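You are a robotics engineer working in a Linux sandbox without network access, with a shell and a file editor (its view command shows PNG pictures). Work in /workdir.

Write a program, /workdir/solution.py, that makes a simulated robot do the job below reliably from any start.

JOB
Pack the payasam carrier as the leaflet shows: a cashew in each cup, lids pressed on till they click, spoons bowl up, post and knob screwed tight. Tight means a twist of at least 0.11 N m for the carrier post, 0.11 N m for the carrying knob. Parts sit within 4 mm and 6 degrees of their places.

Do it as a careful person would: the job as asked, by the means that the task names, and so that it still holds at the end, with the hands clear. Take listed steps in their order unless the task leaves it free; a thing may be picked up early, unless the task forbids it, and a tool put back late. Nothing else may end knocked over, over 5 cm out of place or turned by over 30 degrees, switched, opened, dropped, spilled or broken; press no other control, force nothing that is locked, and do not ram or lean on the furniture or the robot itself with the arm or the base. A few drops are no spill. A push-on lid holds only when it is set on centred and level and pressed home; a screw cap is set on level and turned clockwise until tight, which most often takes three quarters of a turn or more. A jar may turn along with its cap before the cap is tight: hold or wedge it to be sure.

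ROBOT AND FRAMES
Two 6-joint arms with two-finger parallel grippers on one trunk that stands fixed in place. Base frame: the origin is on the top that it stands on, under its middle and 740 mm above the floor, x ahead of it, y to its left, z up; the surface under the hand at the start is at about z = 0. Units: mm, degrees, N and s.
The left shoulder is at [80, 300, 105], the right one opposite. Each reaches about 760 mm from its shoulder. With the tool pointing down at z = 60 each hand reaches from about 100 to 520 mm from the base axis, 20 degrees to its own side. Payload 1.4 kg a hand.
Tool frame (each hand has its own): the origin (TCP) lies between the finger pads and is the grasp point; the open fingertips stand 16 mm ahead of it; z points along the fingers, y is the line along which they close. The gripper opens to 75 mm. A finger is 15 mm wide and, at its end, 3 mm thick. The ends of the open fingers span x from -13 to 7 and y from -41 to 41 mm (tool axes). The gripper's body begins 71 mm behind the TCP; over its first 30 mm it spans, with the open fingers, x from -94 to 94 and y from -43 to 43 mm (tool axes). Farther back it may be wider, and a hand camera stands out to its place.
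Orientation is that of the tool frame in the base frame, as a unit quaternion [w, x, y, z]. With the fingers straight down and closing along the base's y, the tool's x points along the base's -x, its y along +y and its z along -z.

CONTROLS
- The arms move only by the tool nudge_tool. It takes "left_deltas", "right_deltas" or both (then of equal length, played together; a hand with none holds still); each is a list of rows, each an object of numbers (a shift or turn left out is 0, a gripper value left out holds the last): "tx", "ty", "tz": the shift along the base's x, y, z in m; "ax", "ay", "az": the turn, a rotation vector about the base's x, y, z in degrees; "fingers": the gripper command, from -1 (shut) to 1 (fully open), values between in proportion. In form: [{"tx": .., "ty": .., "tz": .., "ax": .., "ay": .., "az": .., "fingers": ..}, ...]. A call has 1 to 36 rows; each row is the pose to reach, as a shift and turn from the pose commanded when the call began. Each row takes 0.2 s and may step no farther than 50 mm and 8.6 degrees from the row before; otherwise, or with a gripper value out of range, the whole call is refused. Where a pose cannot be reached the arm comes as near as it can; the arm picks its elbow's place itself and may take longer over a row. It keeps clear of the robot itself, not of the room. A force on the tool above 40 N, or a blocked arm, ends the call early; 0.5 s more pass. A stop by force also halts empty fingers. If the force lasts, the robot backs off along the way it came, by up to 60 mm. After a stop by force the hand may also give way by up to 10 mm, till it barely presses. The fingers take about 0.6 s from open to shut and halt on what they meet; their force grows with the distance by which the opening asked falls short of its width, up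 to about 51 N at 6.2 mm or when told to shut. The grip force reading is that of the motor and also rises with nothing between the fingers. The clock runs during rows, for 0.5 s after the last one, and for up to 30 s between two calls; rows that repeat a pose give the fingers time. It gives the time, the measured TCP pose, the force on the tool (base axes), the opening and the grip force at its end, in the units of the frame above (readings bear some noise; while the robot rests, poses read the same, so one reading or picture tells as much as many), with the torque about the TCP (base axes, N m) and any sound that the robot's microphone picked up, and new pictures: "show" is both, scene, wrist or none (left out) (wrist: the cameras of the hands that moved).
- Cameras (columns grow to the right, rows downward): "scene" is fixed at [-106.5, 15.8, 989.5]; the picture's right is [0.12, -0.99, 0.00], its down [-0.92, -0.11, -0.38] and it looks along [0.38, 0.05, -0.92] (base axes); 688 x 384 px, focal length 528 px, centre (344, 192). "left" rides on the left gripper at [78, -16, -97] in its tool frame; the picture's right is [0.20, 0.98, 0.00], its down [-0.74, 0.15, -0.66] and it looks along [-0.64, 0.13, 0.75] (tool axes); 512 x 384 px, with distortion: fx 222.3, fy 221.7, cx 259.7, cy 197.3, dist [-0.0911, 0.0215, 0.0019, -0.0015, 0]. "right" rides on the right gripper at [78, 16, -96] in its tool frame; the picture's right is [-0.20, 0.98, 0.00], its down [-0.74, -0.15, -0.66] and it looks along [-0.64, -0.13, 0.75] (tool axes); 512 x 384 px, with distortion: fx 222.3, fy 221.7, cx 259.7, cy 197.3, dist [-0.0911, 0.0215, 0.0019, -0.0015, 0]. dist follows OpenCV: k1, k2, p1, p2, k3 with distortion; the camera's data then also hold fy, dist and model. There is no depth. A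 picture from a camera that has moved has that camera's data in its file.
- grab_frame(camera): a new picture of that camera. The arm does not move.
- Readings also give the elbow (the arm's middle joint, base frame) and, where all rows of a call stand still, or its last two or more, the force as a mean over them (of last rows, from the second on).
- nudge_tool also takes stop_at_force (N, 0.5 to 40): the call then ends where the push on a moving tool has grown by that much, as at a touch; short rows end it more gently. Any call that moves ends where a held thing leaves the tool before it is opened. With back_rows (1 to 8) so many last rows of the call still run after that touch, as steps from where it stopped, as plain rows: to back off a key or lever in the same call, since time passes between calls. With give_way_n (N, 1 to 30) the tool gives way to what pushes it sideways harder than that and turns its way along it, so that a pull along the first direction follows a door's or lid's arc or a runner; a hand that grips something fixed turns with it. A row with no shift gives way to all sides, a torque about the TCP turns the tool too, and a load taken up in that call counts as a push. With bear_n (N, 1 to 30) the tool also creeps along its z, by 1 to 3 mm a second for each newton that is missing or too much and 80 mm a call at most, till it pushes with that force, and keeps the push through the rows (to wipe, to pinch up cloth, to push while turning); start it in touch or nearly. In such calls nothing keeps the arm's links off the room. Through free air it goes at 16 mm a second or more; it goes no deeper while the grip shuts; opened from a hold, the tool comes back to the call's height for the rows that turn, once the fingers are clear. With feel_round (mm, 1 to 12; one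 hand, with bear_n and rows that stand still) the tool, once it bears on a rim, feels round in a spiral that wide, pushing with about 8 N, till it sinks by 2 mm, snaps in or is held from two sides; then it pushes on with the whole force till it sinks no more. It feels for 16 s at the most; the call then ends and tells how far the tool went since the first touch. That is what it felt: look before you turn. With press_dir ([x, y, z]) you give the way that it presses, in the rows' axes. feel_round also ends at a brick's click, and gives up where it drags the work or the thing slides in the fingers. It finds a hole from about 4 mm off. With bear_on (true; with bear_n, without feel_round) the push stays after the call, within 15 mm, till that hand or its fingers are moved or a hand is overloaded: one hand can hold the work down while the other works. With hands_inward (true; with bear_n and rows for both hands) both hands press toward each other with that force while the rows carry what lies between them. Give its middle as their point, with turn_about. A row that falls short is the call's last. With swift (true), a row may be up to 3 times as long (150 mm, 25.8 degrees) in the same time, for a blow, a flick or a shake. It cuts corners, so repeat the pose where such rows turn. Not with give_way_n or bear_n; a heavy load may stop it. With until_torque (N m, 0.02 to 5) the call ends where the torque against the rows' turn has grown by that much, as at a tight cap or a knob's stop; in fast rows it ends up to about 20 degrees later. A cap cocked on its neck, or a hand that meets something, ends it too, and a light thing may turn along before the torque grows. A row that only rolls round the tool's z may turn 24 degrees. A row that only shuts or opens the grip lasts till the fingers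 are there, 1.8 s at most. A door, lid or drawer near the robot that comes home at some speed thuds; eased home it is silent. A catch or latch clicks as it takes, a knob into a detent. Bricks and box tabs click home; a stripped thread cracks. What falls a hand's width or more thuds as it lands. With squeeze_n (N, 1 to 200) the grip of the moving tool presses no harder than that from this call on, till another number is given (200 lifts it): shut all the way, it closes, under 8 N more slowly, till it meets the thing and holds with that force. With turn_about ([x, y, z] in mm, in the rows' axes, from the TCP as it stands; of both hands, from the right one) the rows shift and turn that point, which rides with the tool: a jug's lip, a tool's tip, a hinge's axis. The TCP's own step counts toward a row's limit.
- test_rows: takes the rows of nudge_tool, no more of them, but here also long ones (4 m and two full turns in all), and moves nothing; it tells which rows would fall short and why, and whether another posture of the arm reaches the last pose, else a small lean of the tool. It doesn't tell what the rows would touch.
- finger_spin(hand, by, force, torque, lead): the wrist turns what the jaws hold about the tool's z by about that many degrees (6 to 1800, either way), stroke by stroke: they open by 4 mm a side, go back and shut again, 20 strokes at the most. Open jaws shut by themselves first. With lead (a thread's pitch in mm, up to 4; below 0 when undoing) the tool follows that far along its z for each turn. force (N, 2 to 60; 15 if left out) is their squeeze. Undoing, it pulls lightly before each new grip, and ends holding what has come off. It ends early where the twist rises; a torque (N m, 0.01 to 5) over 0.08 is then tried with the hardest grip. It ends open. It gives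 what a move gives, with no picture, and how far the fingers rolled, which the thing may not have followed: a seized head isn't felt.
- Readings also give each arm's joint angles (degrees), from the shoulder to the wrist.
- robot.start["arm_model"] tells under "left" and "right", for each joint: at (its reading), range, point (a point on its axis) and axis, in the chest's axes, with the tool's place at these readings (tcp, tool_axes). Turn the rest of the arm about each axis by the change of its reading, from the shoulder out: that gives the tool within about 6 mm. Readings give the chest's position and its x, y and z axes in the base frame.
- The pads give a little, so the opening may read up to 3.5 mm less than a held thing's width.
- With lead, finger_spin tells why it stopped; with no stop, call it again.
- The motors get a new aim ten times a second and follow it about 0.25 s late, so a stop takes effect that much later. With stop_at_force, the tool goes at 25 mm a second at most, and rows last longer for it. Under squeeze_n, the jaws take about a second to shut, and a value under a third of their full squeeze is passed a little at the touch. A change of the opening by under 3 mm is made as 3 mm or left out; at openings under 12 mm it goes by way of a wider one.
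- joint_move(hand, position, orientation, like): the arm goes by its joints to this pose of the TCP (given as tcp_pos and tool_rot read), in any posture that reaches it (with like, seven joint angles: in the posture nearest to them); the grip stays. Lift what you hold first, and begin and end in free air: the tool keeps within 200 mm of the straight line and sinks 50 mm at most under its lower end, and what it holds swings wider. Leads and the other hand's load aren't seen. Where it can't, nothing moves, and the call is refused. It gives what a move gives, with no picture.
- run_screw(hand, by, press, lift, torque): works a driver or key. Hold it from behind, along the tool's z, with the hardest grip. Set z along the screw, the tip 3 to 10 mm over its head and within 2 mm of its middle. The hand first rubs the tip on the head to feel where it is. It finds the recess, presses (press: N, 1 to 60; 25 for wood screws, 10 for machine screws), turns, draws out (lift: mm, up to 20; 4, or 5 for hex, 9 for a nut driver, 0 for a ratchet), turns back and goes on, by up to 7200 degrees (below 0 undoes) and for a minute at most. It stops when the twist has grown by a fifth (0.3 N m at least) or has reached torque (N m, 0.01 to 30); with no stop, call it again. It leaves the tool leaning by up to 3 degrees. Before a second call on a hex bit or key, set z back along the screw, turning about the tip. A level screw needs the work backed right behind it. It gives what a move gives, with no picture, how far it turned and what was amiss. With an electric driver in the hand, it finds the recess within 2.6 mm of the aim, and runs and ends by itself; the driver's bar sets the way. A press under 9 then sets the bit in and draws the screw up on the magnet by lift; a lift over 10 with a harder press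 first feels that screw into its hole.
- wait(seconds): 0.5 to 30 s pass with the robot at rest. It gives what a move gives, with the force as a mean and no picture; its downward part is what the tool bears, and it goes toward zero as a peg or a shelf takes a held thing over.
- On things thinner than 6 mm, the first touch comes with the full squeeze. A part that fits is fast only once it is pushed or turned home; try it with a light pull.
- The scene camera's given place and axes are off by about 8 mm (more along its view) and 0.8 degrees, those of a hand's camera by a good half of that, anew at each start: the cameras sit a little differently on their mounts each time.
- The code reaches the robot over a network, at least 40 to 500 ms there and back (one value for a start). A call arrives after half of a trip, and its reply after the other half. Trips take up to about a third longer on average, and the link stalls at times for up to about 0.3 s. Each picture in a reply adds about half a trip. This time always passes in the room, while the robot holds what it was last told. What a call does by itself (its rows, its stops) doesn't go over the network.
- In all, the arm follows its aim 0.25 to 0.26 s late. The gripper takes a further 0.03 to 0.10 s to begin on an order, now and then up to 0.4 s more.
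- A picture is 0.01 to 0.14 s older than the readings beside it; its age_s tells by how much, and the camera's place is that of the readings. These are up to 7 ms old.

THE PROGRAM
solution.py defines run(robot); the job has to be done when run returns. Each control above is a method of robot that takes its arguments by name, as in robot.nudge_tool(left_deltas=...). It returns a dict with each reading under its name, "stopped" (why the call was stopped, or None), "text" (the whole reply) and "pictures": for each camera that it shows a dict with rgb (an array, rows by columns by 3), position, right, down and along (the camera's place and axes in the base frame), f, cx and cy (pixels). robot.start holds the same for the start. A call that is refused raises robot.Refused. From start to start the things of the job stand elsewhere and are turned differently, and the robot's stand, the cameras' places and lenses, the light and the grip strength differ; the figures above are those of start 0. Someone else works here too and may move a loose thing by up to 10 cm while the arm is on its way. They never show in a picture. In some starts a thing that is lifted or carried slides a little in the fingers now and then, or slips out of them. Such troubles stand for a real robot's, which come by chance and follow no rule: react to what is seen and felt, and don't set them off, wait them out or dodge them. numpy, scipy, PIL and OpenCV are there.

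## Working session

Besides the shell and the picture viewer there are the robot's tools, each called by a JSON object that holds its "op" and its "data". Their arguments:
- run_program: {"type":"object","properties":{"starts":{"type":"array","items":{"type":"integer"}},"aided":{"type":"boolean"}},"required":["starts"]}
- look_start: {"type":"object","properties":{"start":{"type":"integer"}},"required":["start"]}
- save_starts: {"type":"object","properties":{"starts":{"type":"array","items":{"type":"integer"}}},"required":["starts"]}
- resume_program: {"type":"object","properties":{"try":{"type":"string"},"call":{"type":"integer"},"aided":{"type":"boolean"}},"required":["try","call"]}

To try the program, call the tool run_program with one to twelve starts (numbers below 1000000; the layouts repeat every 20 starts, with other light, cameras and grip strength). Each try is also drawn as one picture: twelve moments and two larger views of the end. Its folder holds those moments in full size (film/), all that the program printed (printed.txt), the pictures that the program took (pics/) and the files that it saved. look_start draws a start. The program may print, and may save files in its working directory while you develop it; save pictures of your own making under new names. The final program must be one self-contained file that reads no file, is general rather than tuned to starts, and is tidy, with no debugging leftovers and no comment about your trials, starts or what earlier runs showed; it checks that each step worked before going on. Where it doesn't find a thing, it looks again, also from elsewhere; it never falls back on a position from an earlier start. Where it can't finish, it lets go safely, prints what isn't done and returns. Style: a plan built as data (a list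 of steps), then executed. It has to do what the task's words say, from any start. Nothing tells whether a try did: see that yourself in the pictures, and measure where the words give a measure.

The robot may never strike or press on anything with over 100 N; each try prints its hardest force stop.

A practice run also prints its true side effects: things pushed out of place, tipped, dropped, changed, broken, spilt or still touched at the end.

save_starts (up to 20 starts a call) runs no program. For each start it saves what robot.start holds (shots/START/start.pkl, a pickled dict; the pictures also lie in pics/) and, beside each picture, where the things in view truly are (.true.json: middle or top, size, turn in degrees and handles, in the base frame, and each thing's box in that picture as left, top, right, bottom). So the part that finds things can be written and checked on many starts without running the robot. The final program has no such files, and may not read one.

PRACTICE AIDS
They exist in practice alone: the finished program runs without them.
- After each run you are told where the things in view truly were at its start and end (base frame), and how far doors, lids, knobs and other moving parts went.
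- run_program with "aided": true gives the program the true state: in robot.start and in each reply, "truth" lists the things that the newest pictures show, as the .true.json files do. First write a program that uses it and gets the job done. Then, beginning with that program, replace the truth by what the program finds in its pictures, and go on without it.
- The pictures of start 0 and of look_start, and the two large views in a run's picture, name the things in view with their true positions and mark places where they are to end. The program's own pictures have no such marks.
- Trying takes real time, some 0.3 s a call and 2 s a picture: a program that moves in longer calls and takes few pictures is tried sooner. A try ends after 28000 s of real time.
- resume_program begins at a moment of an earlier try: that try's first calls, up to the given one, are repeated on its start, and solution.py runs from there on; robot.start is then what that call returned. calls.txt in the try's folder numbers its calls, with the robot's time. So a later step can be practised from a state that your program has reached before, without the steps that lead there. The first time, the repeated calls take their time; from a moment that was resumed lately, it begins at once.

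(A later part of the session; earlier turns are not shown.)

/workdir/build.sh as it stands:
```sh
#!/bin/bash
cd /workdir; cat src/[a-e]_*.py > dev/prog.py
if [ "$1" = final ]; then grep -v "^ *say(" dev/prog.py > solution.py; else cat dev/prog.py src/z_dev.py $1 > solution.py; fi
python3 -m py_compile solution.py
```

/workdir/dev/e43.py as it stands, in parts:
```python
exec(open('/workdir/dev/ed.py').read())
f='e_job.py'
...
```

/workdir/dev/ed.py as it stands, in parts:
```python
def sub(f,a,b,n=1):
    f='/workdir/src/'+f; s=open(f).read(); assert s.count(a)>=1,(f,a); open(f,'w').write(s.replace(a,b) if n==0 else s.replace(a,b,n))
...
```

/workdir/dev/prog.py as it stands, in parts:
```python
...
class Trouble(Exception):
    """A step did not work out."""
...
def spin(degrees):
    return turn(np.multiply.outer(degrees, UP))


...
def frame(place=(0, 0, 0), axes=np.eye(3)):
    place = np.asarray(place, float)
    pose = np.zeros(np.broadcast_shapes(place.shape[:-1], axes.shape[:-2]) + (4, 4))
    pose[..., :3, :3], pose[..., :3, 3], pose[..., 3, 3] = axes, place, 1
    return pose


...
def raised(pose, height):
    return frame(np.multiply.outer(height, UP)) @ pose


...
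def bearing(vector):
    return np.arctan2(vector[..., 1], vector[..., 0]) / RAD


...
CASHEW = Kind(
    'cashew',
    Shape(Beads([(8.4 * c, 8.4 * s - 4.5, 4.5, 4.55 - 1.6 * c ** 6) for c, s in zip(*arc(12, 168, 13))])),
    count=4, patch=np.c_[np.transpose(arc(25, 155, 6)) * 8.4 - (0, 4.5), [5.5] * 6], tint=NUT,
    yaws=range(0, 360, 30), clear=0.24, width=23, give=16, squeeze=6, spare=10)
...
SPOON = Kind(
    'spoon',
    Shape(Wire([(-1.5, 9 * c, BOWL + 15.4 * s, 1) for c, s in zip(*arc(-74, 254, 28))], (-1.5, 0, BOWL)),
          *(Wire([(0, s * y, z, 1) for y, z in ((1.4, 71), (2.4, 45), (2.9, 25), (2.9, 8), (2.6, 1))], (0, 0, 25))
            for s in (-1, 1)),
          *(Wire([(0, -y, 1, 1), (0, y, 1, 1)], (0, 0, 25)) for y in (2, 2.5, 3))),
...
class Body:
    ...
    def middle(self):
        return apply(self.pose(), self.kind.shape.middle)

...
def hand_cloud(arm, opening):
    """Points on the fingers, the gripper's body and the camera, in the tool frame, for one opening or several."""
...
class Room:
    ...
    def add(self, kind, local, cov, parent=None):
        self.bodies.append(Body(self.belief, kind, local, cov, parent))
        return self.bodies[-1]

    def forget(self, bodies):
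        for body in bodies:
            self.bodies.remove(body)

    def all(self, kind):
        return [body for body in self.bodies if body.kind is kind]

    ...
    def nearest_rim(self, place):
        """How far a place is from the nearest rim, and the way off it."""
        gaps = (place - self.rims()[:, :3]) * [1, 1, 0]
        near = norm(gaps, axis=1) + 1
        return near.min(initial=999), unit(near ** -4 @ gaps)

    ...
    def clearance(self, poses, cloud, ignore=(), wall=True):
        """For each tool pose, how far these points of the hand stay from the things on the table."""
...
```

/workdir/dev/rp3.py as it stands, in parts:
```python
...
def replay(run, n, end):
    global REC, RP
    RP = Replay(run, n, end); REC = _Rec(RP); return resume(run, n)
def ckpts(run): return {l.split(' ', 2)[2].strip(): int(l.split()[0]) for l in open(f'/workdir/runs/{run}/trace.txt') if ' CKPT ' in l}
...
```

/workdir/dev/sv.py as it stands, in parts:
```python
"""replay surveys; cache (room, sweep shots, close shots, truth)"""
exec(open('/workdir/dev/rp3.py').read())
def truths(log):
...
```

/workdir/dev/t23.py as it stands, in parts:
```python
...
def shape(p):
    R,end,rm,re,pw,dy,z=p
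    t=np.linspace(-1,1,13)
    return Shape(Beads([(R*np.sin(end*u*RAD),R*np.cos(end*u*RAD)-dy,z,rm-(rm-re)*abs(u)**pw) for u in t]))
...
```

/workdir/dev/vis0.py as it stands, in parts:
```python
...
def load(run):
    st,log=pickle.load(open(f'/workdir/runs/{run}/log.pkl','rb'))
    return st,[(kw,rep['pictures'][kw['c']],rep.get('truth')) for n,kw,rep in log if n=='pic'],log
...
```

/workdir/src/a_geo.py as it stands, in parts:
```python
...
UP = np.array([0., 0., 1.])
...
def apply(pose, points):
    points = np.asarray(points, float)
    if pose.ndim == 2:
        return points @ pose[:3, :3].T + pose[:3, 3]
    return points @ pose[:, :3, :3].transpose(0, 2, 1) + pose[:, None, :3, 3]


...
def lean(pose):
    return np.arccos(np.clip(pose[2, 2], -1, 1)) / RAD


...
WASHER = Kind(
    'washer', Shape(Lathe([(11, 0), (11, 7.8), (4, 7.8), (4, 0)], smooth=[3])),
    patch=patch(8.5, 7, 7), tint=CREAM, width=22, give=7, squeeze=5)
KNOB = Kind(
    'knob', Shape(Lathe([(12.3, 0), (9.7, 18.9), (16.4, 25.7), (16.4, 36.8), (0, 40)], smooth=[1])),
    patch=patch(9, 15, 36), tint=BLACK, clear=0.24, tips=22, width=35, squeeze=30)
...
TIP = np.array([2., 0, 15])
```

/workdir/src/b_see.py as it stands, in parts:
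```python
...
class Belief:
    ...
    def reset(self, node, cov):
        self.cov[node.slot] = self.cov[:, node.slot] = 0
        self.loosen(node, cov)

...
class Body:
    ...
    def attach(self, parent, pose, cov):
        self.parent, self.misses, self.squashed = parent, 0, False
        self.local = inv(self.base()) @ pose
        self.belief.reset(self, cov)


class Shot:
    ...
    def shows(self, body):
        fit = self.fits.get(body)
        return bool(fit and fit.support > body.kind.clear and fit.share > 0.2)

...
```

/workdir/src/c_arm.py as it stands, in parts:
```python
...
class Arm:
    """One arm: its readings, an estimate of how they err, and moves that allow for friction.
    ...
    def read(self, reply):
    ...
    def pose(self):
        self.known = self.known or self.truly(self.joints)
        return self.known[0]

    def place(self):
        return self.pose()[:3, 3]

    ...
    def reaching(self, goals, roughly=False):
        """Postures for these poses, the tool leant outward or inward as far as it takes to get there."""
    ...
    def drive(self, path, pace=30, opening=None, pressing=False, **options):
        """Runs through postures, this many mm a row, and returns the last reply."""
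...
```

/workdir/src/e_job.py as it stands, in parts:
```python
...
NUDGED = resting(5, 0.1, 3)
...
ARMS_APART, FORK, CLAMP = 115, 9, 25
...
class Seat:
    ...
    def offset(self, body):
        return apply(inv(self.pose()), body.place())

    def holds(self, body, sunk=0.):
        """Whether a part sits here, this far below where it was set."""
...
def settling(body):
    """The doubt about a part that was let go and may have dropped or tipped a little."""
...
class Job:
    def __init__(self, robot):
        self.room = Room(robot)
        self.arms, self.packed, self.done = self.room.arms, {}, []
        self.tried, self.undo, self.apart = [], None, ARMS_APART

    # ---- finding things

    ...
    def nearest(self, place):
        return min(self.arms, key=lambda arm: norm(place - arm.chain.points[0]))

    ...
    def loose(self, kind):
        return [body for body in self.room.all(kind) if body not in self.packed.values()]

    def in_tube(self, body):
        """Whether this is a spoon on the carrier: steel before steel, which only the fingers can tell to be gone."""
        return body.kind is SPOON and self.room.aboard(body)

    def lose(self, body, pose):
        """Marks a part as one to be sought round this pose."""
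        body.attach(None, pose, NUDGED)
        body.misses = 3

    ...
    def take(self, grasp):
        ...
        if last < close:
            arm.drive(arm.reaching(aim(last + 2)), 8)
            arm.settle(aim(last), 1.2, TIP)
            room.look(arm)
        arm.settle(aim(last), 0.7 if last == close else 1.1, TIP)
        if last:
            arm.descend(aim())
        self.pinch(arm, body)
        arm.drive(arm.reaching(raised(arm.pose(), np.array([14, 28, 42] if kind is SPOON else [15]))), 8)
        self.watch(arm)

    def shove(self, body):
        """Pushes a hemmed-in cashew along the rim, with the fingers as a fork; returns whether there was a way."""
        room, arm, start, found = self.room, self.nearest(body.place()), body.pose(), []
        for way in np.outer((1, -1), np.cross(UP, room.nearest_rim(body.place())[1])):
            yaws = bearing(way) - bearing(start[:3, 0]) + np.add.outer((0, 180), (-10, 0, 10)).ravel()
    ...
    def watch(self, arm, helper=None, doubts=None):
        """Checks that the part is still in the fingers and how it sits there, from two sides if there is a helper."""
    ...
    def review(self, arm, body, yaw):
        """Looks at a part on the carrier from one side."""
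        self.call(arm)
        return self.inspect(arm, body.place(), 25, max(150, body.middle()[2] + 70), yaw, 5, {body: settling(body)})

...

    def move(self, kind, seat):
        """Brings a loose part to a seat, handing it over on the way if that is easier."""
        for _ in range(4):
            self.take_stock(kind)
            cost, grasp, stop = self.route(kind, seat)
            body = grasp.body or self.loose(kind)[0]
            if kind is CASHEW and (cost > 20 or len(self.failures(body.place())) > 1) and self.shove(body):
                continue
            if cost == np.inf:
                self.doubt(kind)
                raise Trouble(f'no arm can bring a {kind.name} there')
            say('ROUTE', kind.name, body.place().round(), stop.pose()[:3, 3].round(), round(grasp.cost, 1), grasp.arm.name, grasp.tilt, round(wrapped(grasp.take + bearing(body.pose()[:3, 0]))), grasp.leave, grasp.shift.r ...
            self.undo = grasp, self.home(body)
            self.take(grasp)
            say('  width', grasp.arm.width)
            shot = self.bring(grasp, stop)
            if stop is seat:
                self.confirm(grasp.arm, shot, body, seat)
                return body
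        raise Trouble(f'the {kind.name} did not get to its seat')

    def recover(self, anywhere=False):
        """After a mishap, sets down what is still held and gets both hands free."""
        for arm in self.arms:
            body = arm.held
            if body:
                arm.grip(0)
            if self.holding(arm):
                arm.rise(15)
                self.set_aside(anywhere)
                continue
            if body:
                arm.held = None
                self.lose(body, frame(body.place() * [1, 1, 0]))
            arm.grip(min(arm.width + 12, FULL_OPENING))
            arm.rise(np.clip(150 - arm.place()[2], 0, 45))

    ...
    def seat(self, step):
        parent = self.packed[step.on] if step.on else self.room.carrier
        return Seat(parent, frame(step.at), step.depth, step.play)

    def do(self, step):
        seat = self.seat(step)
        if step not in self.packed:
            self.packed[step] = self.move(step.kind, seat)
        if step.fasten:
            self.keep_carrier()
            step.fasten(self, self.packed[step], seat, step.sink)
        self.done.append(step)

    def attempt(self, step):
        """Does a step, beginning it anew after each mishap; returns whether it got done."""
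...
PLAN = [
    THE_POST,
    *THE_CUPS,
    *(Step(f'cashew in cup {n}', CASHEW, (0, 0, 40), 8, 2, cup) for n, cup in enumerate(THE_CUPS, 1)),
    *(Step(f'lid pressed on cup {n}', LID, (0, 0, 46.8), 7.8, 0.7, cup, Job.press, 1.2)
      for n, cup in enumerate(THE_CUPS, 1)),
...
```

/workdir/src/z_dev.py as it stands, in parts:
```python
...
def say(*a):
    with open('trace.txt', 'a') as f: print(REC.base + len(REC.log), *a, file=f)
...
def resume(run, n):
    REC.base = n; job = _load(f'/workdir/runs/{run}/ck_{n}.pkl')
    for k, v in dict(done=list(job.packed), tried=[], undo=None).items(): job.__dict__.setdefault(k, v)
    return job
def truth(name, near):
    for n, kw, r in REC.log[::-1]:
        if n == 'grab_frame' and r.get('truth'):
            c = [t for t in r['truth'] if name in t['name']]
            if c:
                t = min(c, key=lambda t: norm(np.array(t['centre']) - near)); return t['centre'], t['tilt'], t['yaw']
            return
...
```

```bash
cd /workdir; export OMP_NUM_THREADS=1; cat > dev/wd.py <<'E'
import sys
exec(open('/workdir/dev/rp3.py').read())
run=sys.argv[1]; c=ckpts(run)
if 'after 13 True' in c:
    job=replay(run,c['after 13 True'],c.get('after 14 True',9999))
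    _d=Arm.descend
    def d(self,goal):
        n=RP.i; _d(self,goal); print(run,'descend',RP.i-n,round((apply(self.pose(),TIP)-apply(goal,TIP))[2],1),end=' ')
    Arm.descend=d
    _w=Job.watch
    def w(self,arm,*a,**k):
        r=_w(self,arm,*a,**k)
        if arm.held and not arm.held.squashed:
            b=arm.held; print('|',apply(inv(b.local),TIP)[2].round(1),round(lean(b.local@np.diag([1,-1,-1,1.]))),end=' ')
        return r
    Job.watch=w
    try: job.attempt(PLAN[14])
    except End: pass
    print()
E
ls runs | grep -E "^04[2-6]" | xargs -P2 -n1 sh -c 'python3 dev/wd.py $0 2>&1 | tail -2 > /tmp/wd_$0.txt'; cat /tmp/wd_04*.txt; grep -n "^TIP\|tips\b.*=" src/a_geo.py | head -3; sed -n 225,254p src/a_geo.py
```

```text
042_start81 descend 1 1.0 | 2.4 31 | 2.5 32 | 2.4 32 
042_start93 descend 2 -0.6 | 2.5 22 | 2.5 22 | 2.4 22 
042_start96 descend 2 -0.4 | 1.0 23 | 1.1 23 | 1.2 23 
042_start98 descend 1 0.2 | 1.9 20 | 1.8 21 | 2.0 23 DIVERGED 729 nudge_tool grab_frame

042_start99 descend 3 2.1 | 5.6 20 | 8.2 29 | 9.4 32 DIVERGED 814 grab_frame nudge_tool

043_start200 descend 3 3.2 | 4.8 28 | 5.0 28 | 6.4 28 
043_start202 descend 2 -1.1 | 1.9 32 | 1.9 32 | 2.0 32 
043_start213 descend 1 0.8 | 2.1 28 | 2.0 28 | 2.0 28 
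043_start218 descend 1 -0.3 | 1.3 22 | 1.3 23 | 1.8 23 
043_start97 descend 2 -0.6 | 1.5 23 | 1.5 23 | 1.5 24 DIVERGED 802 grab_frame nudge_tool

043_start99 descend 3 2.3 | 6.3 21 | 8.9 26 | 9.5 27 DIVERGED 805 grab_frame nudge_tool

044_start221 descend 1 1.0 | 2.0 32 | 1.9 32 | 1.8 32 DIVERGED 805 grab_frame nudge_tool

044_start225 descend 1 1.2 DIVERGED 788 nudge_tool grab_frame

044_start236 descend 1 -0.1 | 2.0 24 | 2.1 24 | 2.1 24 
washer on the post: something is under the right hand's fingers
044_start99 descend 1 -0.2 | 1.7 11 | 1.8 13 | 1.7 16 
046_start209 descend 1 -1.0 | 1.2 12 | 1.3 12 | 1.5 13 
046_start222 descend 2 -1.3 | 2.1 32 | 2.1 32 | 2.2 32 
046_start230 descend 1 1.0 | 1.9 22 | 1.7 22 | 1.6 23 
046_start245 descend 1 -0.3 | 1.8 27 | 1.9 27 | 1.9 28 
046_start248 descend 1 -0.4 | 0.5 6 | 0.5 6 | 0.9 5 
washer on the post: something is under the right hand's fingers
046_start259 descend 3 2.4 | 5.5 21 | 7.5 28 | 7.9 29 
242:    tips: float = 1.3       # how high above its foot the fingertips take it
264:    patch=patch(3, 10, 55), tint=MIRROR, clear=0.22, tips=32, width=17.5, squeeze=50)
267:    count=4, patch=patch(10, 48, 48), tint=PAYASAM, tips=34, width=51)
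RINGS = [(x, y) for x in (40.15, -40.15) for y in (40.15, -40.15)]
TUBES = [(78, 0), (0, 78), (-78, 0), (0, -78)]
RING_TOP, TUBE_TOP, STUD_TOP = 18.7, 43.4, 17.2
TUBE_PLAY, BOWL = 2.5, 87.6
TRAY_FLOOR, TRAY_RIM, STAND_FOOT = 4.0, 12.0, 17.0


@dataclass(eq=False)
class Kind:
    """A kind of thing: how it looks and how it is gripped."""
    name: str
    shape: Shape
    count: int = 1
    patch: np.ndarray = None
    tint: tuple = STEEL
    yaws: tuple = (0,)      # the turns at which it is looked for
    clear: float = 0.3      # the support above which a fit of its outline is believed
    tips: float = 1.3       # how high above its foot the fingertips take it
    width: float = 0
    give: float = 6         # how much less than its width the shut fingers may read
    squeeze: float = 25
    spare: float = 15       # how much wider than it the fingers open
    sides: tuple = ()       # the hand's yaws that suit it; any, if it is round

    @property
    def low(self):
        """Whether the fingertips take it close above what it stands on."""
        return self.tips < 5
```

```bash
cd /workdir; export OMP_NUM_THREADS=1; cat > dev/wd2.py <<'E'
import sys
exec(open('/workdir/dev/rp3.py').read())
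run=sys.argv[1]; c=ckpts(run)
job=replay(run,c['after 13 True'],c.get('after 14 True',9999))
_d=Arm.descend
def d(self,goal):
    n=RP.i
    try: _d(self,goal)
    finally:
        knob=job.room.all(KNOB)[0]; w=job.room.all(WASHER)[0]
        P=apply(self.pose(),hand_cloud(self,self.width)); L=apply(inv(knob.pose()),P); k=(L[:,2]<42); r=np.hypot(L[:,0],L[:,1]); 
        i=np.argmin(np.where(k&(L[:,2]>22),r,999))
        print(run,n,'descend',RP.i-n,'short',(apply(self.pose(),TIP)-apply(goal,TIP)).round(1),'clear',job.room.clearance(np.array([self.pose(),goal]),hand_cloud(self,self.width),[w]).round(1),'knob in tool',apply(inv(self.pose()),knob.place()+33*UP).round(1),'nearest r',r[i].round(1),hand_cloud(self,self.width)[i].round(1),'width',self.width,'F',self.force,'tilt',round(180-lean(self.pose())),'dist',norm(knob.place()-w.place()).round(1))
        tk=truth('knob',knob.middle()); tw=truth('washer',w.middle()); print('   ',tk,tw,(knob.middle()-w.middle()).round(1))
Arm.descend=d
Job.pinch=lambda *a: (_ for _ in ()).throw(End)
try: job.attempt(PLAN[14])
except End: pass
E
for r in 042_start99 043_start200 043_start99 044_start99 046_start259 046_start230; do echo $r; done | xargs -P2 -n1 sh -c 'python3 dev/wd2.py $0 2>&1 | tail -5 > /tmp/we_$0.txt'; cat /tmp/we_04*.txt; sed -n 296,303p src/a_geo.py; python3 -c "
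import json
for t in json.load(open('shots/0/pics/000_scene.true.json')) if True else []:
    if 'knob' in str(t) or 'washer' in str(t): print(t)
" 2>&1 | cut -c1-400
```

```text
042_start99 768 descend 2 short [ 0.8 -0.1  7. ] clear [0.9 0. ] knob in tool [-222.3   -6.3   49.3] nearest r 207.1 [-22.7 -15.8  -5. ] width 31.6 F [-0.3 -0.4 18.5] tilt 16 dist 223.9
    None ([190.0, -307.0, 4.0], 0, 95.0) [ 167.  -149.1   17.8]
washer on the post: something is under the right hand's fingers
042_start99 782 descend 3 short [-0.   0.3  2.1] clear [1.7 1.6] knob in tool [-153.  -149.1  -73.6] nearest r 148.1 [-57.9 -39.1 -45. ] width 36.7 F [ 1.3 -0.4  9.1] tilt 20 dist 223.9
    None ([190.0, -307.0, 4.0], 0, 95.0) [ 167.  -149.1   17.7]
043_start200 733 descend 3 short [2.2 0.1 3.2] clear [3.1 4.2] knob in tool [ 29.5 -19.7 -28.1] nearest r 22.5 [  6.5 -18.5 -24. ] width 37.0 F [1.  1.  1.9] tilt 26 dist 45.9
    None ([368.0, -262.0, 8.0], 0, -164.0) [-10.  -44.7  14.9]
043_start99 770 descend 2 short [0.4 0.6 7.2] clear [0.8 0.5] knob in tool [-223.2   -4.8   47.2] nearest r 207.5 [-22.7 -15.7  -5. ] width 31.4 F [-3.3  2.5 14.3] tilt 15 dist 223.7
    None ([190.0, -307.0, 4.0], 0, 95.0) [ 167.4 -148.3   18. ]
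washer on the post: something is under the right hand's fingers
043_start99 789 descend 3 short [-2.1  0.1  2.3] clear [ 0.2 -1.8] knob in tool [-150.5 -148.4  -75. ] nearest r 146.0 [-57.9 -39.5 -45. ] width 37.5 F [-3.   2.1  5.5] tilt 21 dist 221.0
    None ([190.0, -307.0, 4.0], 0, 95.0) [ 163.4 -148.8   17.9]
044_start99 798 descend 2 short [0.  0.1 9.3] clear [1.3 0.4] knob in tool [-148.4  172.5   29.8] nearest r 197.6 [-22.7  24.1  -5. ] width 36.1 F [-2.4 -0.6 22.4] tilt 15 dist 223.5
    None ([190.0, -307.0, 4.0], 0, 95.0) [ 167.  -148.6   17.9]
washer on the post: something is under the right hand's fingers
044_start99 812 descend 1 short [-3.7  0.8 -0.2] clear [2.1 0.1] knob in tool [ 104.1 -199.1  -53.1] nearest r 197.2 [  6.5 -30.3 -24. ] width 37.0 F [ 1.  -1.4  2.2] tilt 15 dist 223.6
    None ([190.0, -307.0, 4.0], 0, 95.0) [ 167.  -148.7   17.8]
046_start230 739 descend 1 short [ 0.9 -0.3  1. ] clear [6.8 7.3] knob in tool [-13.6 -58.8 -10.7] nearest r 31.7 [ -2.7 -30.7 -24. ] width 37.8 F [ 0.  -0.4  2.7] tilt 20 dist 59.5
    None ([350.0, -298.0, 8.0], 0, 90.0) [  7.5 -59.   14.7]
046_start259 815 descend 2 short [1.4 0.6 7.4] clear [1.7 0.8] knob in tool [-218.2   -4.4   67.7] nearest r 208.9 [-22.7 -15.8  -5. ] width 31.6 F [-1.8  1.9 16.1] tilt 20 dist 223.9
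    None ([190.0, -307.0, 4.0], 0, 95.0) [ 167.7 -148.2   18.7]
washer on the post: something is under the right hand's fingers
046_start259 832 descend 3 short [-0.3 -0.2  2.4] clear [2.8 2.1] knob in tool [-153.9 -147.5  -74.7] nearest r 147.7 [-57.9 -39.  -45. ] width 36.5 F [ 1.6 -0.8  9.4] tilt 20 dist 223.9
    None ([190.0, -307.0, 4.0], 0, 95.0) [ 167.7 -148.2   18.7]
    [[-0.2033, -0.7383, -0.6431], [0.9791, -0.1533, -0.1336], [0, -0.6568, 0.7541]]).as_matrix())
FINGER_EDGES = (
    [(-65.9, 3.3, -55), (-5.8, -0.3, 12.6), (6.2, 0.3, 13.8), (6.2, 2.8, 13.8),
     (6.75, 7.5, -13.9), (6.5, 25.2, -55.7), (6.5, 25.2, -60)],
    [(-56.5, -2.4, -45), (-5.8, 0.3, 12.6), (6.2, -0.3, 13.8), (6.2, -2.8, 13.8),
     (7.2, -6.8, -14.1), (6.5, -22.85, -50.7), (5.1, -24.25, -66)])
FULL_OPENING = 75.0
TIP = np.array([2., 0, 15])
```

```bash
cd /workdir; cp -r src src_bak9; cat dev/ed.py; cat > /tmp/e1.py <<'E'
exec(open('/workdir/dev/ed.py').read())
f='src/e_job.py'
sub(f,"""        self.tried, self.undo, self.apart = [], None, ARMS_APART

""","""        self.tried, self.undo, self.dropped, self.apart = [], None, None, ARMS_APART

""")
sub(f,"""        arm.drive(arm.reaching(raised(arm.pose(), np.array([14, 28, 42] if kind is SPOON else [15]))), 8)
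        self.watch(arm)
""","""        arm.drive(arm.reaching(raised(arm.pose(), np.array([14, 28, 42] if kind is SPOON else [15]))), 8)
        self.watch(arm)
        say('  depth', apply(inv(body.local), TIP)[2].round(1))
        if kind is WASHER and apply(inv(body.local), TIP)[2] > kind.shape.height / 2:
            self.undo = grasp, None
            raise Trouble('the washer hangs too low in the fingers')
""")
sub(f,'''    def move(self, kind, seat):
        """Brings a loose part to a seat, handing it over on the way if that is easier."""
''','''    def fallen(self, seat):
        """The part that last slipped out of the fingers, if it is seen to have dropped into this seat."""
        body, self.dropped = self.dropped, None
        if not body or norm(seat.offset(body)[:2]) > 12:
            return None
        lost, place = body.pose(), apply(seat.pose(), seat.offset(body) * [1, 1, 0] * (body.kind is CASHEW))
        body.attach(seat.parent, frame(place, lost[:3, :3]), settling(body) / 4)
        shots = [self.review(self.nearest(place), body, yaw) for yaw in (30, -30, 0)]
        say('  fallen?', body.kind.name, [s.fits.get(body) and round(s.fits[body].support, 2) for s in shots], seat.offset(body).round(1), round(lean(body.pose()), 1), seat.holds(body))
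        seen = sum(shot.shows(body) for shot in shots) > 1
        if not (seen or self.in_tube(body)):
            self.lose(body, lost)
        return body if seen and seat.holds(body) else None

    def move(self, kind, seat):
        """Brings a loose part to a seat, handing it over on the way if that is easier."""
''')
sub(f,"""                arm.held = None
                self.lose(body, frame(body.place() * [1, 1, 0]))
""","""                arm.held, self.dropped = None, body
                self.lose(body, frame(body.place() * [1, 1, 0], spin(bearing(body.pose()[:3, 0]))))
""")
sub(f,"self.packed[step] = self.move(step.kind, seat)","self.packed[step] = self.fallen(seat) or self.move(step.kind, seat)")
sub('src/z_dev.py',"tried=[], undo=None)","tried=[], undo=None, dropped=None)")
E
python3 /tmp/e1.py; cat > dev/x12.py <<'E'
_move = Job.move
def _probe(job, kind, seat, body, label):
    local, parent, cov = body.local.copy(), body.parent, job.room.belief.cov[body.slot, body.slot].copy()
    if label == 'ABSENT':
        body = job.room.add(kind, body.pose(), NUDGED)
        yaw = bearing(seat.pose()[:3, 0])
    else:
        yaw = bearing(body.pose()[:3, 0])
    place = (body.place() if label == 'PRESENT' and kind is CASHEW else seat.pose()[:3, 3]) * [1, 1, 0] + (1.5, -1, 0)
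    job.lose(body, frame(place, spin(yaw))); job.dropped = body
    r = job.fallen(seat); say('PROBE', label, kind.name, bool(r))
    if label == 'ABSENT': job.room.forget([body])
    elif not r: body.parent, body.local, body.misses = parent, local, 0; job.room.belief.reset(body, settling(body) / 4)
def _move2(self, kind, seat):
    n = len(self.done); test = n in (0, 1, 4, 5, 8, 9, 12, 13, 14, 15, 16, 18)
    if test and not self.tried and self.loose(kind): _probe(self, kind, seat, self.loose(kind)[0], 'ABSENT')
    body = _move(self, kind, seat)
    if test and kind is not SPOON: _probe(self, kind, seat, body, 'PRESENT')
    return body
Job.move = _move2
E
./build.sh dev/x12.py; sed -n 1,34p src/b_see.py; grep -n "def shows" -A5 src/b_see.py
```

```text
def sub(f,a,b,n=1):
    f='/workdir/src/'+f; s=open(f).read(); assert s.count(a)>=1,(f,a); open(f,'w').write(s.replace(a,b) if n==0 else s.replace(a,b,n))
def cut(f,a,b,new):
    f='/workdir/src/'+f; s=open(f).read(); i=s.index(a); j=s.index(b,i+1) if b else len(s); open(f,'w').write(s[:i]+new+s[j:])


# -------------------------------------------------------------- estimation

class Belief:
    """The joint covariance of everything that is estimated; each node keeps its own mean."""

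    def __init__(self):
        self.cov, self.nodes = np.zeros((0, 0)), []

    def enrol(self, node, cov):
        node.slot = slice(len(self.cov), len(self.cov) + len(cov))
        self.cov = np.pad(self.cov, (0, len(cov)))
        self.nodes.append(node)
        self.loosen(node, cov)

    def loosen(self, node, cov):
        self.cov[node.slot, node.slot] += cov

    def reset(self, node, cov):
        self.cov[node.slot] = self.cov[:, node.slot] = 0
        self.loosen(node, cov)

    def update(self, rows, weight, pull):
        """Takes in evidence, in information form, on these combinations of the state."""
        cross = self.cov @ rows.T
        gain = cross @ inv(np.eye(len(rows)) + weight @ rows @ cross)
        self.cov -= gain @ weight @ cross.T
        self.cov = (self.cov + self.cov.T) / 2
        change = gain @ pull
        for node in self.nodes:
            node.correct(change[node.slot])


94:    def shows(self, body):
95-        fit = self.fits.get(body)
96-        return bool(fit and fit.support > body.kind.clear and fit.share > 0.2)
97-
98-    def ridge(self, blur, bins, spots):
99-        """How much more clearly an edge runs through these pixels in their direction bins than square to those."""
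Traceback (most recent call last):
  File "/tmp/e1.py", line 3, in <module>
    sub(f,"""        self.tried, self.undo, self.apart = [], None, ARMS_APART
    ~~~^^^^^^^^^^^^^^^^^^^^^^^^^^^^^^^^^^^^^^^^^^^^^^^^^^^^^^^^^^^^^^^^^^^^^^
    
    
    ""","""        self.tried, self.undo, self.dropped, self.apart = [], None, None, ARMS_APART
    ^^^^^^^^^^^^^^^^^^^^^^^^^^^^^^^^^^^^^^^^^^^^^^^^^^^^^^^^^^^^^^^^^^^^^^^^^^^^^^^^^^^^^^^^^^^
    
    
    """)
    ^^^^
  File "<string>", line 2, in sub
FileNotFoundError: [Errno 2] No such file or directory: '/workdir/src/src/e_job.py'
```

```bash
cd /workdir; sed -i "s#'src/#'#g" /tmp/e1.py; python3 /tmp/e1.py; ./build.sh dev/x12.py; diff src_bak9/e_job.py src/e_job.py | head -60
```

```text
108c108
<         self.tried, self.undo, self.apart = [], None, ARMS_APART
---
>         self.tried, self.undo, self.dropped, self.apart = [], None, None, ARMS_APART
384a385,388
>         say('  depth', apply(inv(body.local), TIP)[2].round(1))
>         if kind is WASHER and apply(inv(body.local), TIP)[2] > kind.shape.height / 2:
>             self.undo = grasp, None
>             raise Trouble('the washer hangs too low in the fingers')
647a652,665
>     def fallen(self, seat):
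>         """The part that last slipped out of the fingers, if it is seen to have dropped into this seat."""
>         body, self.dropped = self.dropped, None
>         if not body or norm(seat.offset(body)[:2]) > 12:
>             return None
>         lost, place = body.pose(), apply(seat.pose(), seat.offset(body) * [1, 1, 0] * (body.kind is CASHEW))
>         body.attach(seat.parent, frame(place, lost[:3, :3]), settling(body) / 4)
>         shots = [self.review(self.nearest(place), body, yaw) for yaw in (30, -30, 0)]
>         say('  fallen?', body.kind.name, [s.fits.get(body) and round(s.fits[body].support, 2) for s in shots], seat.offset(body).round(1), round(lean(body.pose()), 1), seat.holds(body))
>         seen = sum(shot.shows(body) for shot in shots) > 1
>         if not (seen or self.in_tube(body)):
>             self.lose(body, lost)
>         return body if seen and seat.holds(body) else None
> 
680,681c698,699
<                 arm.held = None
<                 self.lose(body, frame(body.place() * [1, 1, 0]))
---
>                 arm.held, self.dropped = None, body
>                 self.lose(body, frame(body.place() * [1, 1, 0], spin(bearing(body.pose()[:3, 0]))))
794c812
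<             self.packed[step] = self.move(step.kind, seat)
---
>             self.packed[step] = self.fallen(seat) or self.move(step.kind, seat)
```

{"op": "run_program", "data": {"starts": [100,279], "aided": true}}

```text
start 100: the program ran to its end; ended at 2119 s after 1410 calls; force stops 0; side effects: none; picture: runs/048_start100/film.png
truly, at the start (base frame, mm): carrier base middle [315.0, 70.0, 22.0], turned -90.0 degrees; payasam cup middle [228.0, 220.0, 32.0], turned -132.0 degrees; fried cashew middle [232.0, 426.0, 9.0], turned 93.0 degrees; payasam spoon middle [414.0, -90.0, 56.0], turned -90.0 degrees; payasam cup middle [231.0, 319.0, 32.0], turned 126.0 degrees; fried cashew middle [300.0, 354.0, 9.0], turned -56.0 degrees; payasam spoon middle [414.0, -140.0, 56.0], turned -90.0 degrees; payasam cup middle [406.0, 261.0, 32.0], turned -168.0 degrees; fried cashew middle [306.0, 434.0, 9.0], turned 56.0 degrees; payasam spoon middle [414.0, -190.0, 56.0], turned -90.0 degrees; payasam cup middle [364.0, 337.0, 32.0], turned 93.0 degrees; fried cashew middle [313.0, 249.0, 9.0], turned 26.0 degrees; payasam spoon middle [414.0, -240.0, 56.0], turned -90.0 degrees; keeper plate middle [265.0, -283.0, 10.0], turned 90.0 degrees; thick washer middle [368.0, -262.0, 8.0], turned -164.0 degrees; cup lid middle [253.0, -95.0, 10.0], turned 90.0 degrees
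truly, at the end (base frame, mm): carrier base middle [315.0, 70.0, 22.0], turned -90.0 degrees; payasam cup middle [276.0, 110.0, 35.0], turned -172.0 degrees; payasam spoon middle [318.0, -8.0, 59.0], turned -96.0 degrees; payasam cup middle [274.0, 31.0, 35.0], turned 6.0 degrees; payasam spoon middle [239.0, 70.0, 59.0], turned -92.0 degrees; payasam cup middle [355.0, 30.0, 35.0], turned 151.0 degrees; payasam spoon middle [317.0, 148.0, 59.0], turned -89.0 degrees; payasam cup middle [356.0, 110.0, 35.0], turned 73.0 degrees; payasam spoon middle [397.0, 70.0, 59.0], turned -90.0 degrees; keeper plate middle [315.0, 70.0, 74.0], turned 141.0 degrees; thick washer middle [315.0, 70.0, 84.0], turned -166.0 degrees; cup lid middle [356.0, 110.0, 60.0], turned 100.0 degrees; cup lid middle [276.0, 110.0, 60.0], turned 101.0 degrees; cup lid middle [274.0, 31.0, 60.0], turned 100.0 degrees; cup lid middle [355.0, 30.0, 60.0], turned 118.0 degrees; carrying knob middle [315.0, 70.0, 108.0], turned 137.0 degrees
washer on the post: the washer hangs too low in the fingers
spoon in tube 2: the spoon does not sit right
spoon in tube 3: the spoon does not sit right
The carrier is packed.
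real 2389 cpu 207

start 279: the program ran to its end; ended at 2341 s after 1499 calls; force stops 0; side effects: none; picture: runs/048_start279/film.png
truly, at the start (base frame, mm): carrier base middle [315.0, -80.0, 22.0], turned -90.0 degrees; payasam cup middle [289.0, 102.0, 32.0], turned 161.0 degrees; payasam spoon middle [414.0, -240.0, 56.0], turned -90.0 degrees; payasam cup middle [300.0, 183.0, 32.0], turned -163.0 degrees; fried cashew middle [432.0, 125.0, 9.0], turned -28.0 degrees; payasam spoon middle [414.0, -290.0, 56.0], turned -90.0 degrees; payasam cup middle [375.0, 90.0, 32.0], turned 90.0 degrees; fried cashew middle [326.0, 287.0, 9.0], turned -109.0 degrees; payasam spoon middle [414.0, -340.0, 56.0], turned -90.0 degrees; payasam cup middle [405.0, 200.0, 32.0], turned 59.0 degrees; payasam spoon middle [414.0, -390.0, 56.0], turned -90.0 degrees; keeper plate middle [265.0, -433.0, 10.0], turned 90.0 degrees; cup lid middle [253.0, -245.0, 10.0], turned 90.0 degrees; cup lid middle [253.0, -330.0, 10.0], turned 90.0 degrees; cup lid middle [337.0, -245.0, 10.0], turned 90.0 degrees; cup lid middle [337.0, -330.0, 10.0], turned 90.0 degrees
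truly, at the end (base frame, mm): carrier base middle [315.0, -81.0, 22.0], turned -90.0 degrees; payasam cup middle [356.0, -41.0, 35.0], turned 141.0 degrees; payasam spoon middle [318.0, -159.0, 59.0], turned -90.0 degrees; payasam cup middle [274.0, -120.0, 35.0], turned 147.0 degrees; payasam spoon middle [318.0, -3.0, 59.0], turned -86.0 degrees; payasam spoon middle [396.0, -81.0, 59.0], turned -90.0 degrees; payasam cup middle [273.0, -40.0, 35.0], turned 19.0 degrees; payasam spoon middle [239.0, -80.0, 59.0], turned -91.0 degrees; keeper plate middle [314.0, -80.0, 74.0], turned 150.0 degrees; thick washer middle [314.0, -81.0, 84.0], turned 121.0 degrees; cup lid middle [273.0, -40.0, 60.0], turned 81.0 degrees; cup lid middle [356.0, -41.0, 60.0], turned 136.0 degrees; cup lid middle [274.0, -120.0, 60.0], turned 42.0 degrees; cup lid middle [354.0, -121.0, 60.0], turned 140.0 degrees; carrying knob middle [315.0, -81.0, 108.0], turned 131.0 degrees; teal tray middle [325.0, -345.0, 20.0], turned -90.0 degrees
cashew in cup 1: the cashew is not where it was
washer on the post: something is under the right hand's fingers
washer on the post: something is under the right hand's fingers
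washer on the post: the washer hangs too low in the fingers
washer on the post: something is in the right hand's way
washer on the post: something is in the right hand's way
washer on the post: something is in the right hand's way
washer on the post: something is in the right hand's way
washer on the post: something is in the right hand's way
washer on the post: something is in the right hand's way
spoon in tube 1: the spoon does not sit right
The carrier is packed.
real 2604 cpu 253
```

```bash
cd /workdir; for r in 048_start100 048_start279; do echo == $r; grep -E "fallen\?|PROBE" runs/$r/trace.txt | cut -c1-130 | paste - - | sed 's/  */ /g'; done
```

```text
== 048_start100
82 fallen? post [np.float32(0.19), np.float32(0.09), np.float32(0.11)] [0. 0. 0.] 0.1 True	82 PROBE ABSENT post False
126 fallen? post [np.float32(0.42), np.float32(0.44), np.float32(0.45)] [-0.3 -0.2 0.8] 0.5 True	126 PROBE PRESENT post True
240 fallen? cup [np.float32(0.14), np.float32(0.11), np.float32(0.19)] [-0. 0. -0.] 0.1 True	240 PROBE ABSENT cup False
281 fallen? cup [np.float32(0.45), np.float32(0.43), np.float32(0.4)] [-0.3 0. 0.9] 1.7 True	281 PROBE PRESENT cup True
363 fallen? cup [np.float32(0.14), np.float32(0.16), np.float32(0.14)] [-0. 0. 0.] 0.0 True	363 PROBE ABSENT cup False
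404 fallen? cup [np.float32(0.44), np.float32(0.44), np.float32(0.46)] [-0.9 1.2 0.2] 1.2 True	404 PROBE PRESENT cup True
410 fallen? cashew [np.float32(0.19), np.float32(0.07), np.float32(0.17)] [ 2.5 0.1 -0. ] 0.0 True	410 PROBE ABSENT cashew False
438 fallen? cashew [np.float32(0.42), np.float32(0.32), np.float32(0.39)] [-4.8 -2.7 -1.4] 2.2 True	438 PROBE PRESENT cashew True
493 fallen? cashew [np.float32(0.11), np.float32(0.13), np.float32(0.16)] [-0.5 2. 0. ] 0.0 True	493 PROBE ABSENT cashew False
525 fallen? cashew [np.float32(0.46), np.float32(0.23), np.float32(0.33)] [ 0.2 1.7 -2.9] 11.0 True	525 PROBE PRESENT cashew True
531 fallen? lid [np.float32(0.19), np.float32(0.11), np.float32(0.12)] [0. 0. 0.] 0.0 True	531 PROBE ABSENT lid False
575 fallen? lid [np.float32(0.62), np.float32(0.56), np.float32(0.61)] [ 1. -0.3 -0.6] 1.6 True	575 PROBE PRESENT lid True
696 fallen? lid [np.float32(0.09), np.float32(0.22), np.float32(0.13)] [-0. 0. 0.] 0.0 True	696 PROBE ABSENT lid False
739 fallen? lid [np.float32(0.59), np.float32(0.58), np.float32(0.67)] [ 0.2 0.7 -0.7] 2.1 True	739 PROBE PRESENT lid True
759 fallen? plate [np.float32(0.06), np.float32(0.06), np.float32(0.05)] [0. 0. 0.] 0.0 True	759 PROBE ABSENT plate False
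800 fallen? plate [np.float32(0.48), np.float32(0.51), np.float32(0.45)] [ 0.3 0.2 -0.7] 1.2 True	800 PROBE PRESENT plate True
806 fallen? washer [np.float32(0.14), np.float32(0.1), np.float32(0.08)] [ 0. -0. 0.] 0.0 True	806 PROBE ABSENT washer False
877 fallen? washer [np.float32(0.38), np.float32(0.4), np.float32(0.34)] [ 0.6 0.1 -0.1] 1.4 True	877 PROBE PRESENT washer True
883 fallen? knob [np.float32(0.16), np.float32(0.14), np.float32(0.19)] [ 0. -0. 0.] 0.0 True	883 PROBE ABSENT knob False
926 fallen? knob [np.float32(0.43), np.float32(0.26), np.float32(0.33)] [0.3 0.3 0.5] 1.7 True	926 PROBE PRESENT knob True
1062 fallen? spoon [np.float32(0.06), np.float32(0.05), np.float32(0.07)] [-0. 0. 0.] 0.2 True	1062 PROBE ABSENT spoon False
1263 fallen? spoon [np.float32(0.12), np.float32(0.17), np.float32(0.1)] [-0. 0. -0.] 0.0 True	1263 PROBE ABSENT spoon False
== 048_start279
81 fallen? post [np.float32(0.1), np.float32(0.18), np.float32(0.11)] [ 0. -0. 0.] 0.2 True	81 PROBE ABSENT post False
122 fallen? post [np.float32(0.43), np.float32(0.42), np.float32(0.4)] [-0.2 -0.3 0.2] 0.8 True	122 PROBE PRESENT post True
235 fallen? cup [np.float32(0.14), np.float32(0.14), np.float32(0.07)] [-0. 0. -0.] 0.1 True	235 PROBE ABSENT cup False
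285 fallen? cup [np.float32(0.5), np.float32(0.45), np.float32(0.46)] [ 0.1 -0.9 0.8] 1.1 True	285 PROBE PRESENT cup True
359 fallen? cup [np.float32(0.17), np.float32(0.12), np.float32(0.23)] [-0. 0. -0.] 0.0 True	359 PROBE ABSENT cup False
397 fallen? cup [np.float32(0.51), np.float32(0.49), np.float32(0.51)] [-1. 0.8 0.7] 0.7 True	397 PROBE PRESENT cup True
403 fallen? cashew [np.float32(0.18), np.float32(0.27), np.float32(0.26)] [-5.9 13.4 0.2] 1.3 True	403 PROBE ABSENT cashew True
444 fallen? cashew [np.float32(0.45), np.float32(0.39), np.float32(0.53)] [-0.7 1.3 -3.2] 3.7 True	444 PROBE PRESENT cashew True
503 fallen? cashew [np.float32(0.18), np.float32(0.25), np.float32(0.13)] [-10. 9.9 -0.4] 2.4 True	503 PROBE ABSENT cashew False
539 fallen? cashew [np.float32(0.44), np.float32(0.41), np.float32(0.41)] [-0.1 -2.6 -1.2] 13.2 True	539 PROBE PRESENT cashew True
545 fallen? lid [np.float32(0.2), np.float32(0.23), np.float32(0.15)] [-0. 0. 0.] 0.0 True	545 PROBE ABSENT lid False
582 fallen? lid [np.float32(0.7), np.float32(0.7), np.float32(0.72)] [ 0.7 0.3 -0.8] 1.3 True	582 PROBE PRESENT lid True
709 fallen? lid [np.float32(0.16), np.float32(0.18), np.float32(0.18)] [ 0. -0. 0.] 0.0 True	709 PROBE ABSENT lid False
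760 fallen? lid [np.float32(0.68), np.float32(0.64), np.float32(0.7)] [ 0.1 0.9 -0.4] 1.5 True	760 PROBE PRESENT lid True
775 fallen? plate [np.float32(0.05), np.float32(0.07), np.float32(0.11)] [-0. 0. 0.] 0.0 True	775 PROBE ABSENT plate False
817 fallen? plate [np.float32(0.5), np.float32(0.47), np.float32(0.49)] [ 0.2 -0.6 -0.9] 0.7 True	817 PROBE PRESENT plate True
823 fallen? washer [np.float32(0.13), np.float32(0.08), np.float32(0.05)] [-0. 0. -0.] 0.0 True	823 PROBE ABSENT washer False
1046 fallen? washer [np.float32(0.38), np.float32(0.47), np.float32(0.37)] [ 0.1 -0.7 0.3] 0.7 True	1046 PROBE PRESENT washer True
1052 fallen? knob [np.float32(0.12), np.float32(0.17), np.float32(0.16)] [ 0. -0. 0.] 0.0 True	1052 PROBE ABSENT knob False
1097 fallen? knob [np.float32(0.39), np.float32(0.49), np.float32(0.49)] [-0.5 -0.5 0.4] 3.1 True	1097 PROBE PRESENT knob True
1259 fallen? spoon [np.float32(0.12), np.float32(0.04), np.float32(0.05)] [ 0. 0. -0.] 0.1 True	1259 PROBE ABSENT spoon False
1406 fallen? spoon [np.float32(0.22), np.float32(0.1), np.float32(0.09)] [ 1.9 0.3 -0. ] 1.7 True	1406 PROBE ABSENT spoon False
```

```bash
cd /workdir; awk '/STEP 14/,/STEP 15/' runs/048_start279/trace.txt | cut -c1-190 | head -120
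```

```text
817 STEP 14 washer on the post
819   look r [-0.1 -0.2  0.1] carrier:0.37/0.4 washer:0.13/0.8
821   look r [-0.5  0.   0.1] carrier:0.44/0.4 washer:0.08/0.9
823   look r [-0.1 -0.2 -0.1] carrier:0.37/0.4 washer:0.05/0.9
823   fallen? washer [np.float32(0.13), np.float32(0.08), np.float32(0.05)] [-0.  0. -0.] 0.0 True
823 PROBE ABSENT washer False
826 ROUTE washer [ 192. -306.   -0.] [316. -79.  80.] 28.2 right -25.0 0 60.0 [-3. -0.  0.] direct
828   look r [ 1.5  1.  -0.3] carrier:0.48/0.1 washer:0.39/1.0
830   settle 1 [ 0.4 -0.5  1.9] -> [-0.8 -0.2 -0. ] [-0.1  0.3  0.1]
831   look r [-0.  -0.1  0.1] washer:0.42/1.0
832   settle 1 [-0.8 -0.3  0. ] -> [-0.3 -0.  -0.8] [-0.   0.3  0.2]
835 TROUBLE something is under the right hand's fingers
847 ROUTE washer [ 192. -306.   -0.] [316. -79.  80.] 31.6 right -25.0 0 60.0 [-3. -0.  0.] direct
849   look r [ 0.4  0.7 -0. ] carrier:0.42/0.1 washer:0.42/1.0
850   settle 0 [-0.9  0.2  1. ] -> [-0.9  0.2  1. ] [-0.1  0.2 -0.2]
851   look r [-0.  -0.  -0.1] washer:0.40/1.0
853   settle 2 [-0.9  0.2  1. ] -> [-0.3  0.2 -1. ] [-0.1  0.1 -0.2]
856 TROUBLE something is under the right hand's fingers
872 ROUTE washer [ 192. -306.   -0.] [316. -79.  80.] 35.1 right -25.0 0 60.0 [-3. -0.  0.] direct
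874   look r [0.6 0.4 0.3] carrier:0.31/0.1 washer:0.42/1.0
878   settle 3 [-2.9 -1.2 -0.1] -> [-0.2 -0.2 -0.9] [-0.1 -0.1  0.1]
879   look r [-0.   0.4 -0.1] washer:0.39/1.0
879   settle 0 [-0.3  0.2 -1. ] -> [-0.3  0.2 -1. ] [-0.  -0.1  0.1]
886   look r [0. 0. 0.] washer:0.25/0.6 ERR[ 1. -1. -2.] 9/1
886   depth 8.6
886 TROUBLE the washer hangs too low in the fingers
891   look r [ 0.1 -2.1 -1.5] carrier:0.33/0.4 washer:0.48/0.6>[ 0.7 -0.5  0.3  0.4 -8.2  1.5] ERR[-0. -0.  0.] 9/18
896 TROUBLE something is in the right hand's way
901   look r [-0.2 -2.  -0.7] carrier:0.29/0.4 washer:0.46/0.6>[-0.2 -0.1  0.1  0.4 -0.7  0.7] ERR[-0. -1.  0.] 9/18
909 TROUBLE something is in the right hand's way
914   look r [ 0.4 -1.4 -1.7] carrier:0.38/0.4 washer:0.45/0.6 ERR[ 1. -0. -1.] 9/19
922 TROUBLE something is in the right hand's way
927   look r [-0.4 -1.3 -0.8] carrier:0.30/0.4 washer:0.44/0.6 ERR[-0.  0. -1.] 9/19
936 TROUBLE something is in the right hand's way
941   look r [ 0.5 -1.1 -1.2] carrier:0.36/0.4 washer:0.46/0.6 ERR[-0.  0. -1.] 9/19
949 TROUBLE something is in the right hand's way
954   look r [ 0.3 -1.  -1.2] carrier:0.36/0.4 washer:0.43/0.6 ERR[ 1.  1. -1.] 9/19
959 TROUBLE something is in the right hand's way
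964   look r [ 0.2 -0.9 -0.9] carrier:0.33/0.3 washer:0.47/0.6 ERR[ 0.  1. -1.] 9/19
973   settle 8 [1.9 5.4 5.9] -> [2.3 5.8 2.4] [12.  -4.3  0. ]
978   look r [-0.3 -1.4 -1.5] carrier:0.36/0.3 washer:0.58/1.0>[ 0.8 -0.4  0.9  0.2 -0.4 -0. ]
978 ROUTE washer [172.   1.   2.] [316. -79.  80.] 1.4 right 10.0 68 310.0 [-0. -0.  0.] direct
980   look r [-0.4 -3.2 -1.8] carrier:0.47/0.3 washer:0.57/1.0
986   settle 5 [-0.4 -0.3  2.5] -> [-0.8 -0.3 -1.1] [-0.2  0.3 -0. ]
987   look r [ 0.2 -2.3 -1.5] carrier:0.46/0.3 washer:0.59/1.0>[-0.1 -0.  -0.  -0.6  1.2 -0. ]
990   settle 2 [-0.6 -1.5  2. ] -> [0.3 0.  0.4] [0.1 0.3 0. ]
991   look r [ 0.1 -0.4 -0.5] carrier:0.47/0.3
991   settle 0 [ 0.4 -0.5 -0. ] -> [ 0.4 -0.5 -0. ] [-0.3 -0.1  0.2]
996   look r [ 0. -2. -1.] carrier:0.44/0.3 washer:0.49/0.5>[-0.5 -0.1 -0.7  0.1  1.3 -0. ] ERR[-0. -0. -0.] 0/4
996   depth 1.4
996   width 20.7
998   look r [-0.2  0.   0.6] carrier:0.38/0.2 washer:0.41/0.5 ERR[ 3. -0. -2.] 4/1
999   helper [100] 122
1000   look r [-0.1  0.1  0. ] carrier:0.40/0.2 washer:0.41/0.5 ERR[ 3. -0. -2.] 4/1
1001   look l [-0.1 -0.3 -0.3] carrier:0.43/0.5 washer:0.10/0.3 ERR[ 3. -0. -2.] 4/1
1002   clamped 18.0
1004   settle 1 [-0.7 -0.7  5.6] -> [-1.1 -0.  -0.1] [ 0.   0.3 -0.1]
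1005   look r [ 0.4 -0.6 -1.2] carrier:0.37/0.2 ERR[ 3.  0. -2.] 2/0
1006   look l [0.2 0.  0. ] carrier:0.44/0.5 ERR[ 3.  0. -2.] 2/0
1010   settle 4 [-0.7 -0.7 -0.3] -> [-0.7 -0.2  1.2] [-0.  -0.3  0. ]
1011   first [-1.1  1.3 17.2] 0.1 [2.3 2.6 5.7]
1012   look r [-0.1  0.   0.9] carrier:0.39/0.2 ERR[ 3.  0. -2.] 3/0
1013   look l [ 0.1  0.  -0. ] carrier:0.44/0.5 ERR[ 3.  0. -2.] 3/0
1013   seen [-1.1  1.4 18.1] 0.1
1015   settle 1 [-0.8 -0.6  3.2] -> [ 0.4 -0.2  0.2] [ 0.1  0.1 -0.1]
1016   look r [-0.2 -0.1  0. ] carrier:0.40/0.2 ERR[ 3. -0. -3.] 3/0
1017   look l [ 0.  0. -0.] carrier:0.44/0.5 ERR[ 3. -0. -3.] 3/0
1019   settle 2 [ 0.3 -0.3  1.2] -> [ 0.1 -0.5 -0.5] [-0.1  0.1 -0.1]
1020   first [-0.8  0.8 18.1] 0.3 [4.4 3.3 5.8]
1021   stirred [-0.3  1.  18.1] 0.3 [3.3 3.3 4.8]
1022   look r [ 0.7 -0.5  0. ] carrier:0.39/0.2 ERR[ 3.  0. -2.] 3/0
1023   look l [ 0.  0. -0.] carrier:0.43/0.5 ERR[ 3.  0. -2.] 3/0
1023   seen [-0.8  0.2 18.1] 0.4
1025   settle 1 [-0.7 -0.   3.6] -> [-0.3 -0.4  0.1] [-0.1  0.2 -0. ]
1026   look r [-0.4  0.2 -0.1] carrier:0.41/0.2 ERR[ 3. -0. -3.] 3/0
1027   look l [ 0.  0. -0.] carrier:0.43/0.5 ERR[ 3. -0. -2.] 3/0
1029   settle 2 [-0.7 -0.2  1. ] -> [ 0.1  0.1 -0.8] [ 0.1  0.3 -0.1]
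1030   first [ 0.7 -1.4 14.6] 0.1 [2.6 2.6 2.9]
1031   look r [ 0.2 -0.3  0.2] carrier:0.42/0.2 ERR[ 3.  0. -2.] 3/0
1032   look l [-0.   0.1  0. ] carrier:0.44/0.5 ERR[ 3.  0. -0.] 3/0
1032   seen [ 0.4 -1.7 14.8] 0.0
1034   look r [ 0.3 -0.4 -0.1] carrier:0.41/0.2 ERR[ 3.  0. -2.] 4/1
1035   look l [0.  0.  0.1] carrier:0.44/0.5 ERR[ 3.  0. -2.] 4/1
1035   second [ 0.8 -1.3 -0.1] 0.7 [4.7 2.7 3.7]
1039   look r [-0.   0.1  0.8] carrier:0.40/0.2 washer:0.48/0.6>[ 0.2 -1.  -1.5  1.9 -1.5  0.3]
1039   placed [ 0.6 -1.6 -1.5]  2.4 0.48
1042   look r [ 0.   0.  -0.1] carrier:0.40/0.4 washer:0.38/0.9>[ 0.4 -0.7  0.1  0.   0.8 -0. ]
1044   look r [-0.3  0.3  0.1] carrier:0.43/0.4 washer:0.47/0.8
1046   look r [-0.1 -0.3  0.3] carrier:0.38/0.4 washer:0.37/0.8
1046   fallen? washer [np.float32(0.38), np.float32(0.47), np.float32(0.37)] [ 0.1 -0.7  0.3] 0.7 True
1046 PROBE PRESENT washer True
1046 TRUE washer [-1.  0.] 84.0 tilt 0 yaw 37
1046 CKPT after 14 True
1046 STEP 15 knob screwed on the post
```

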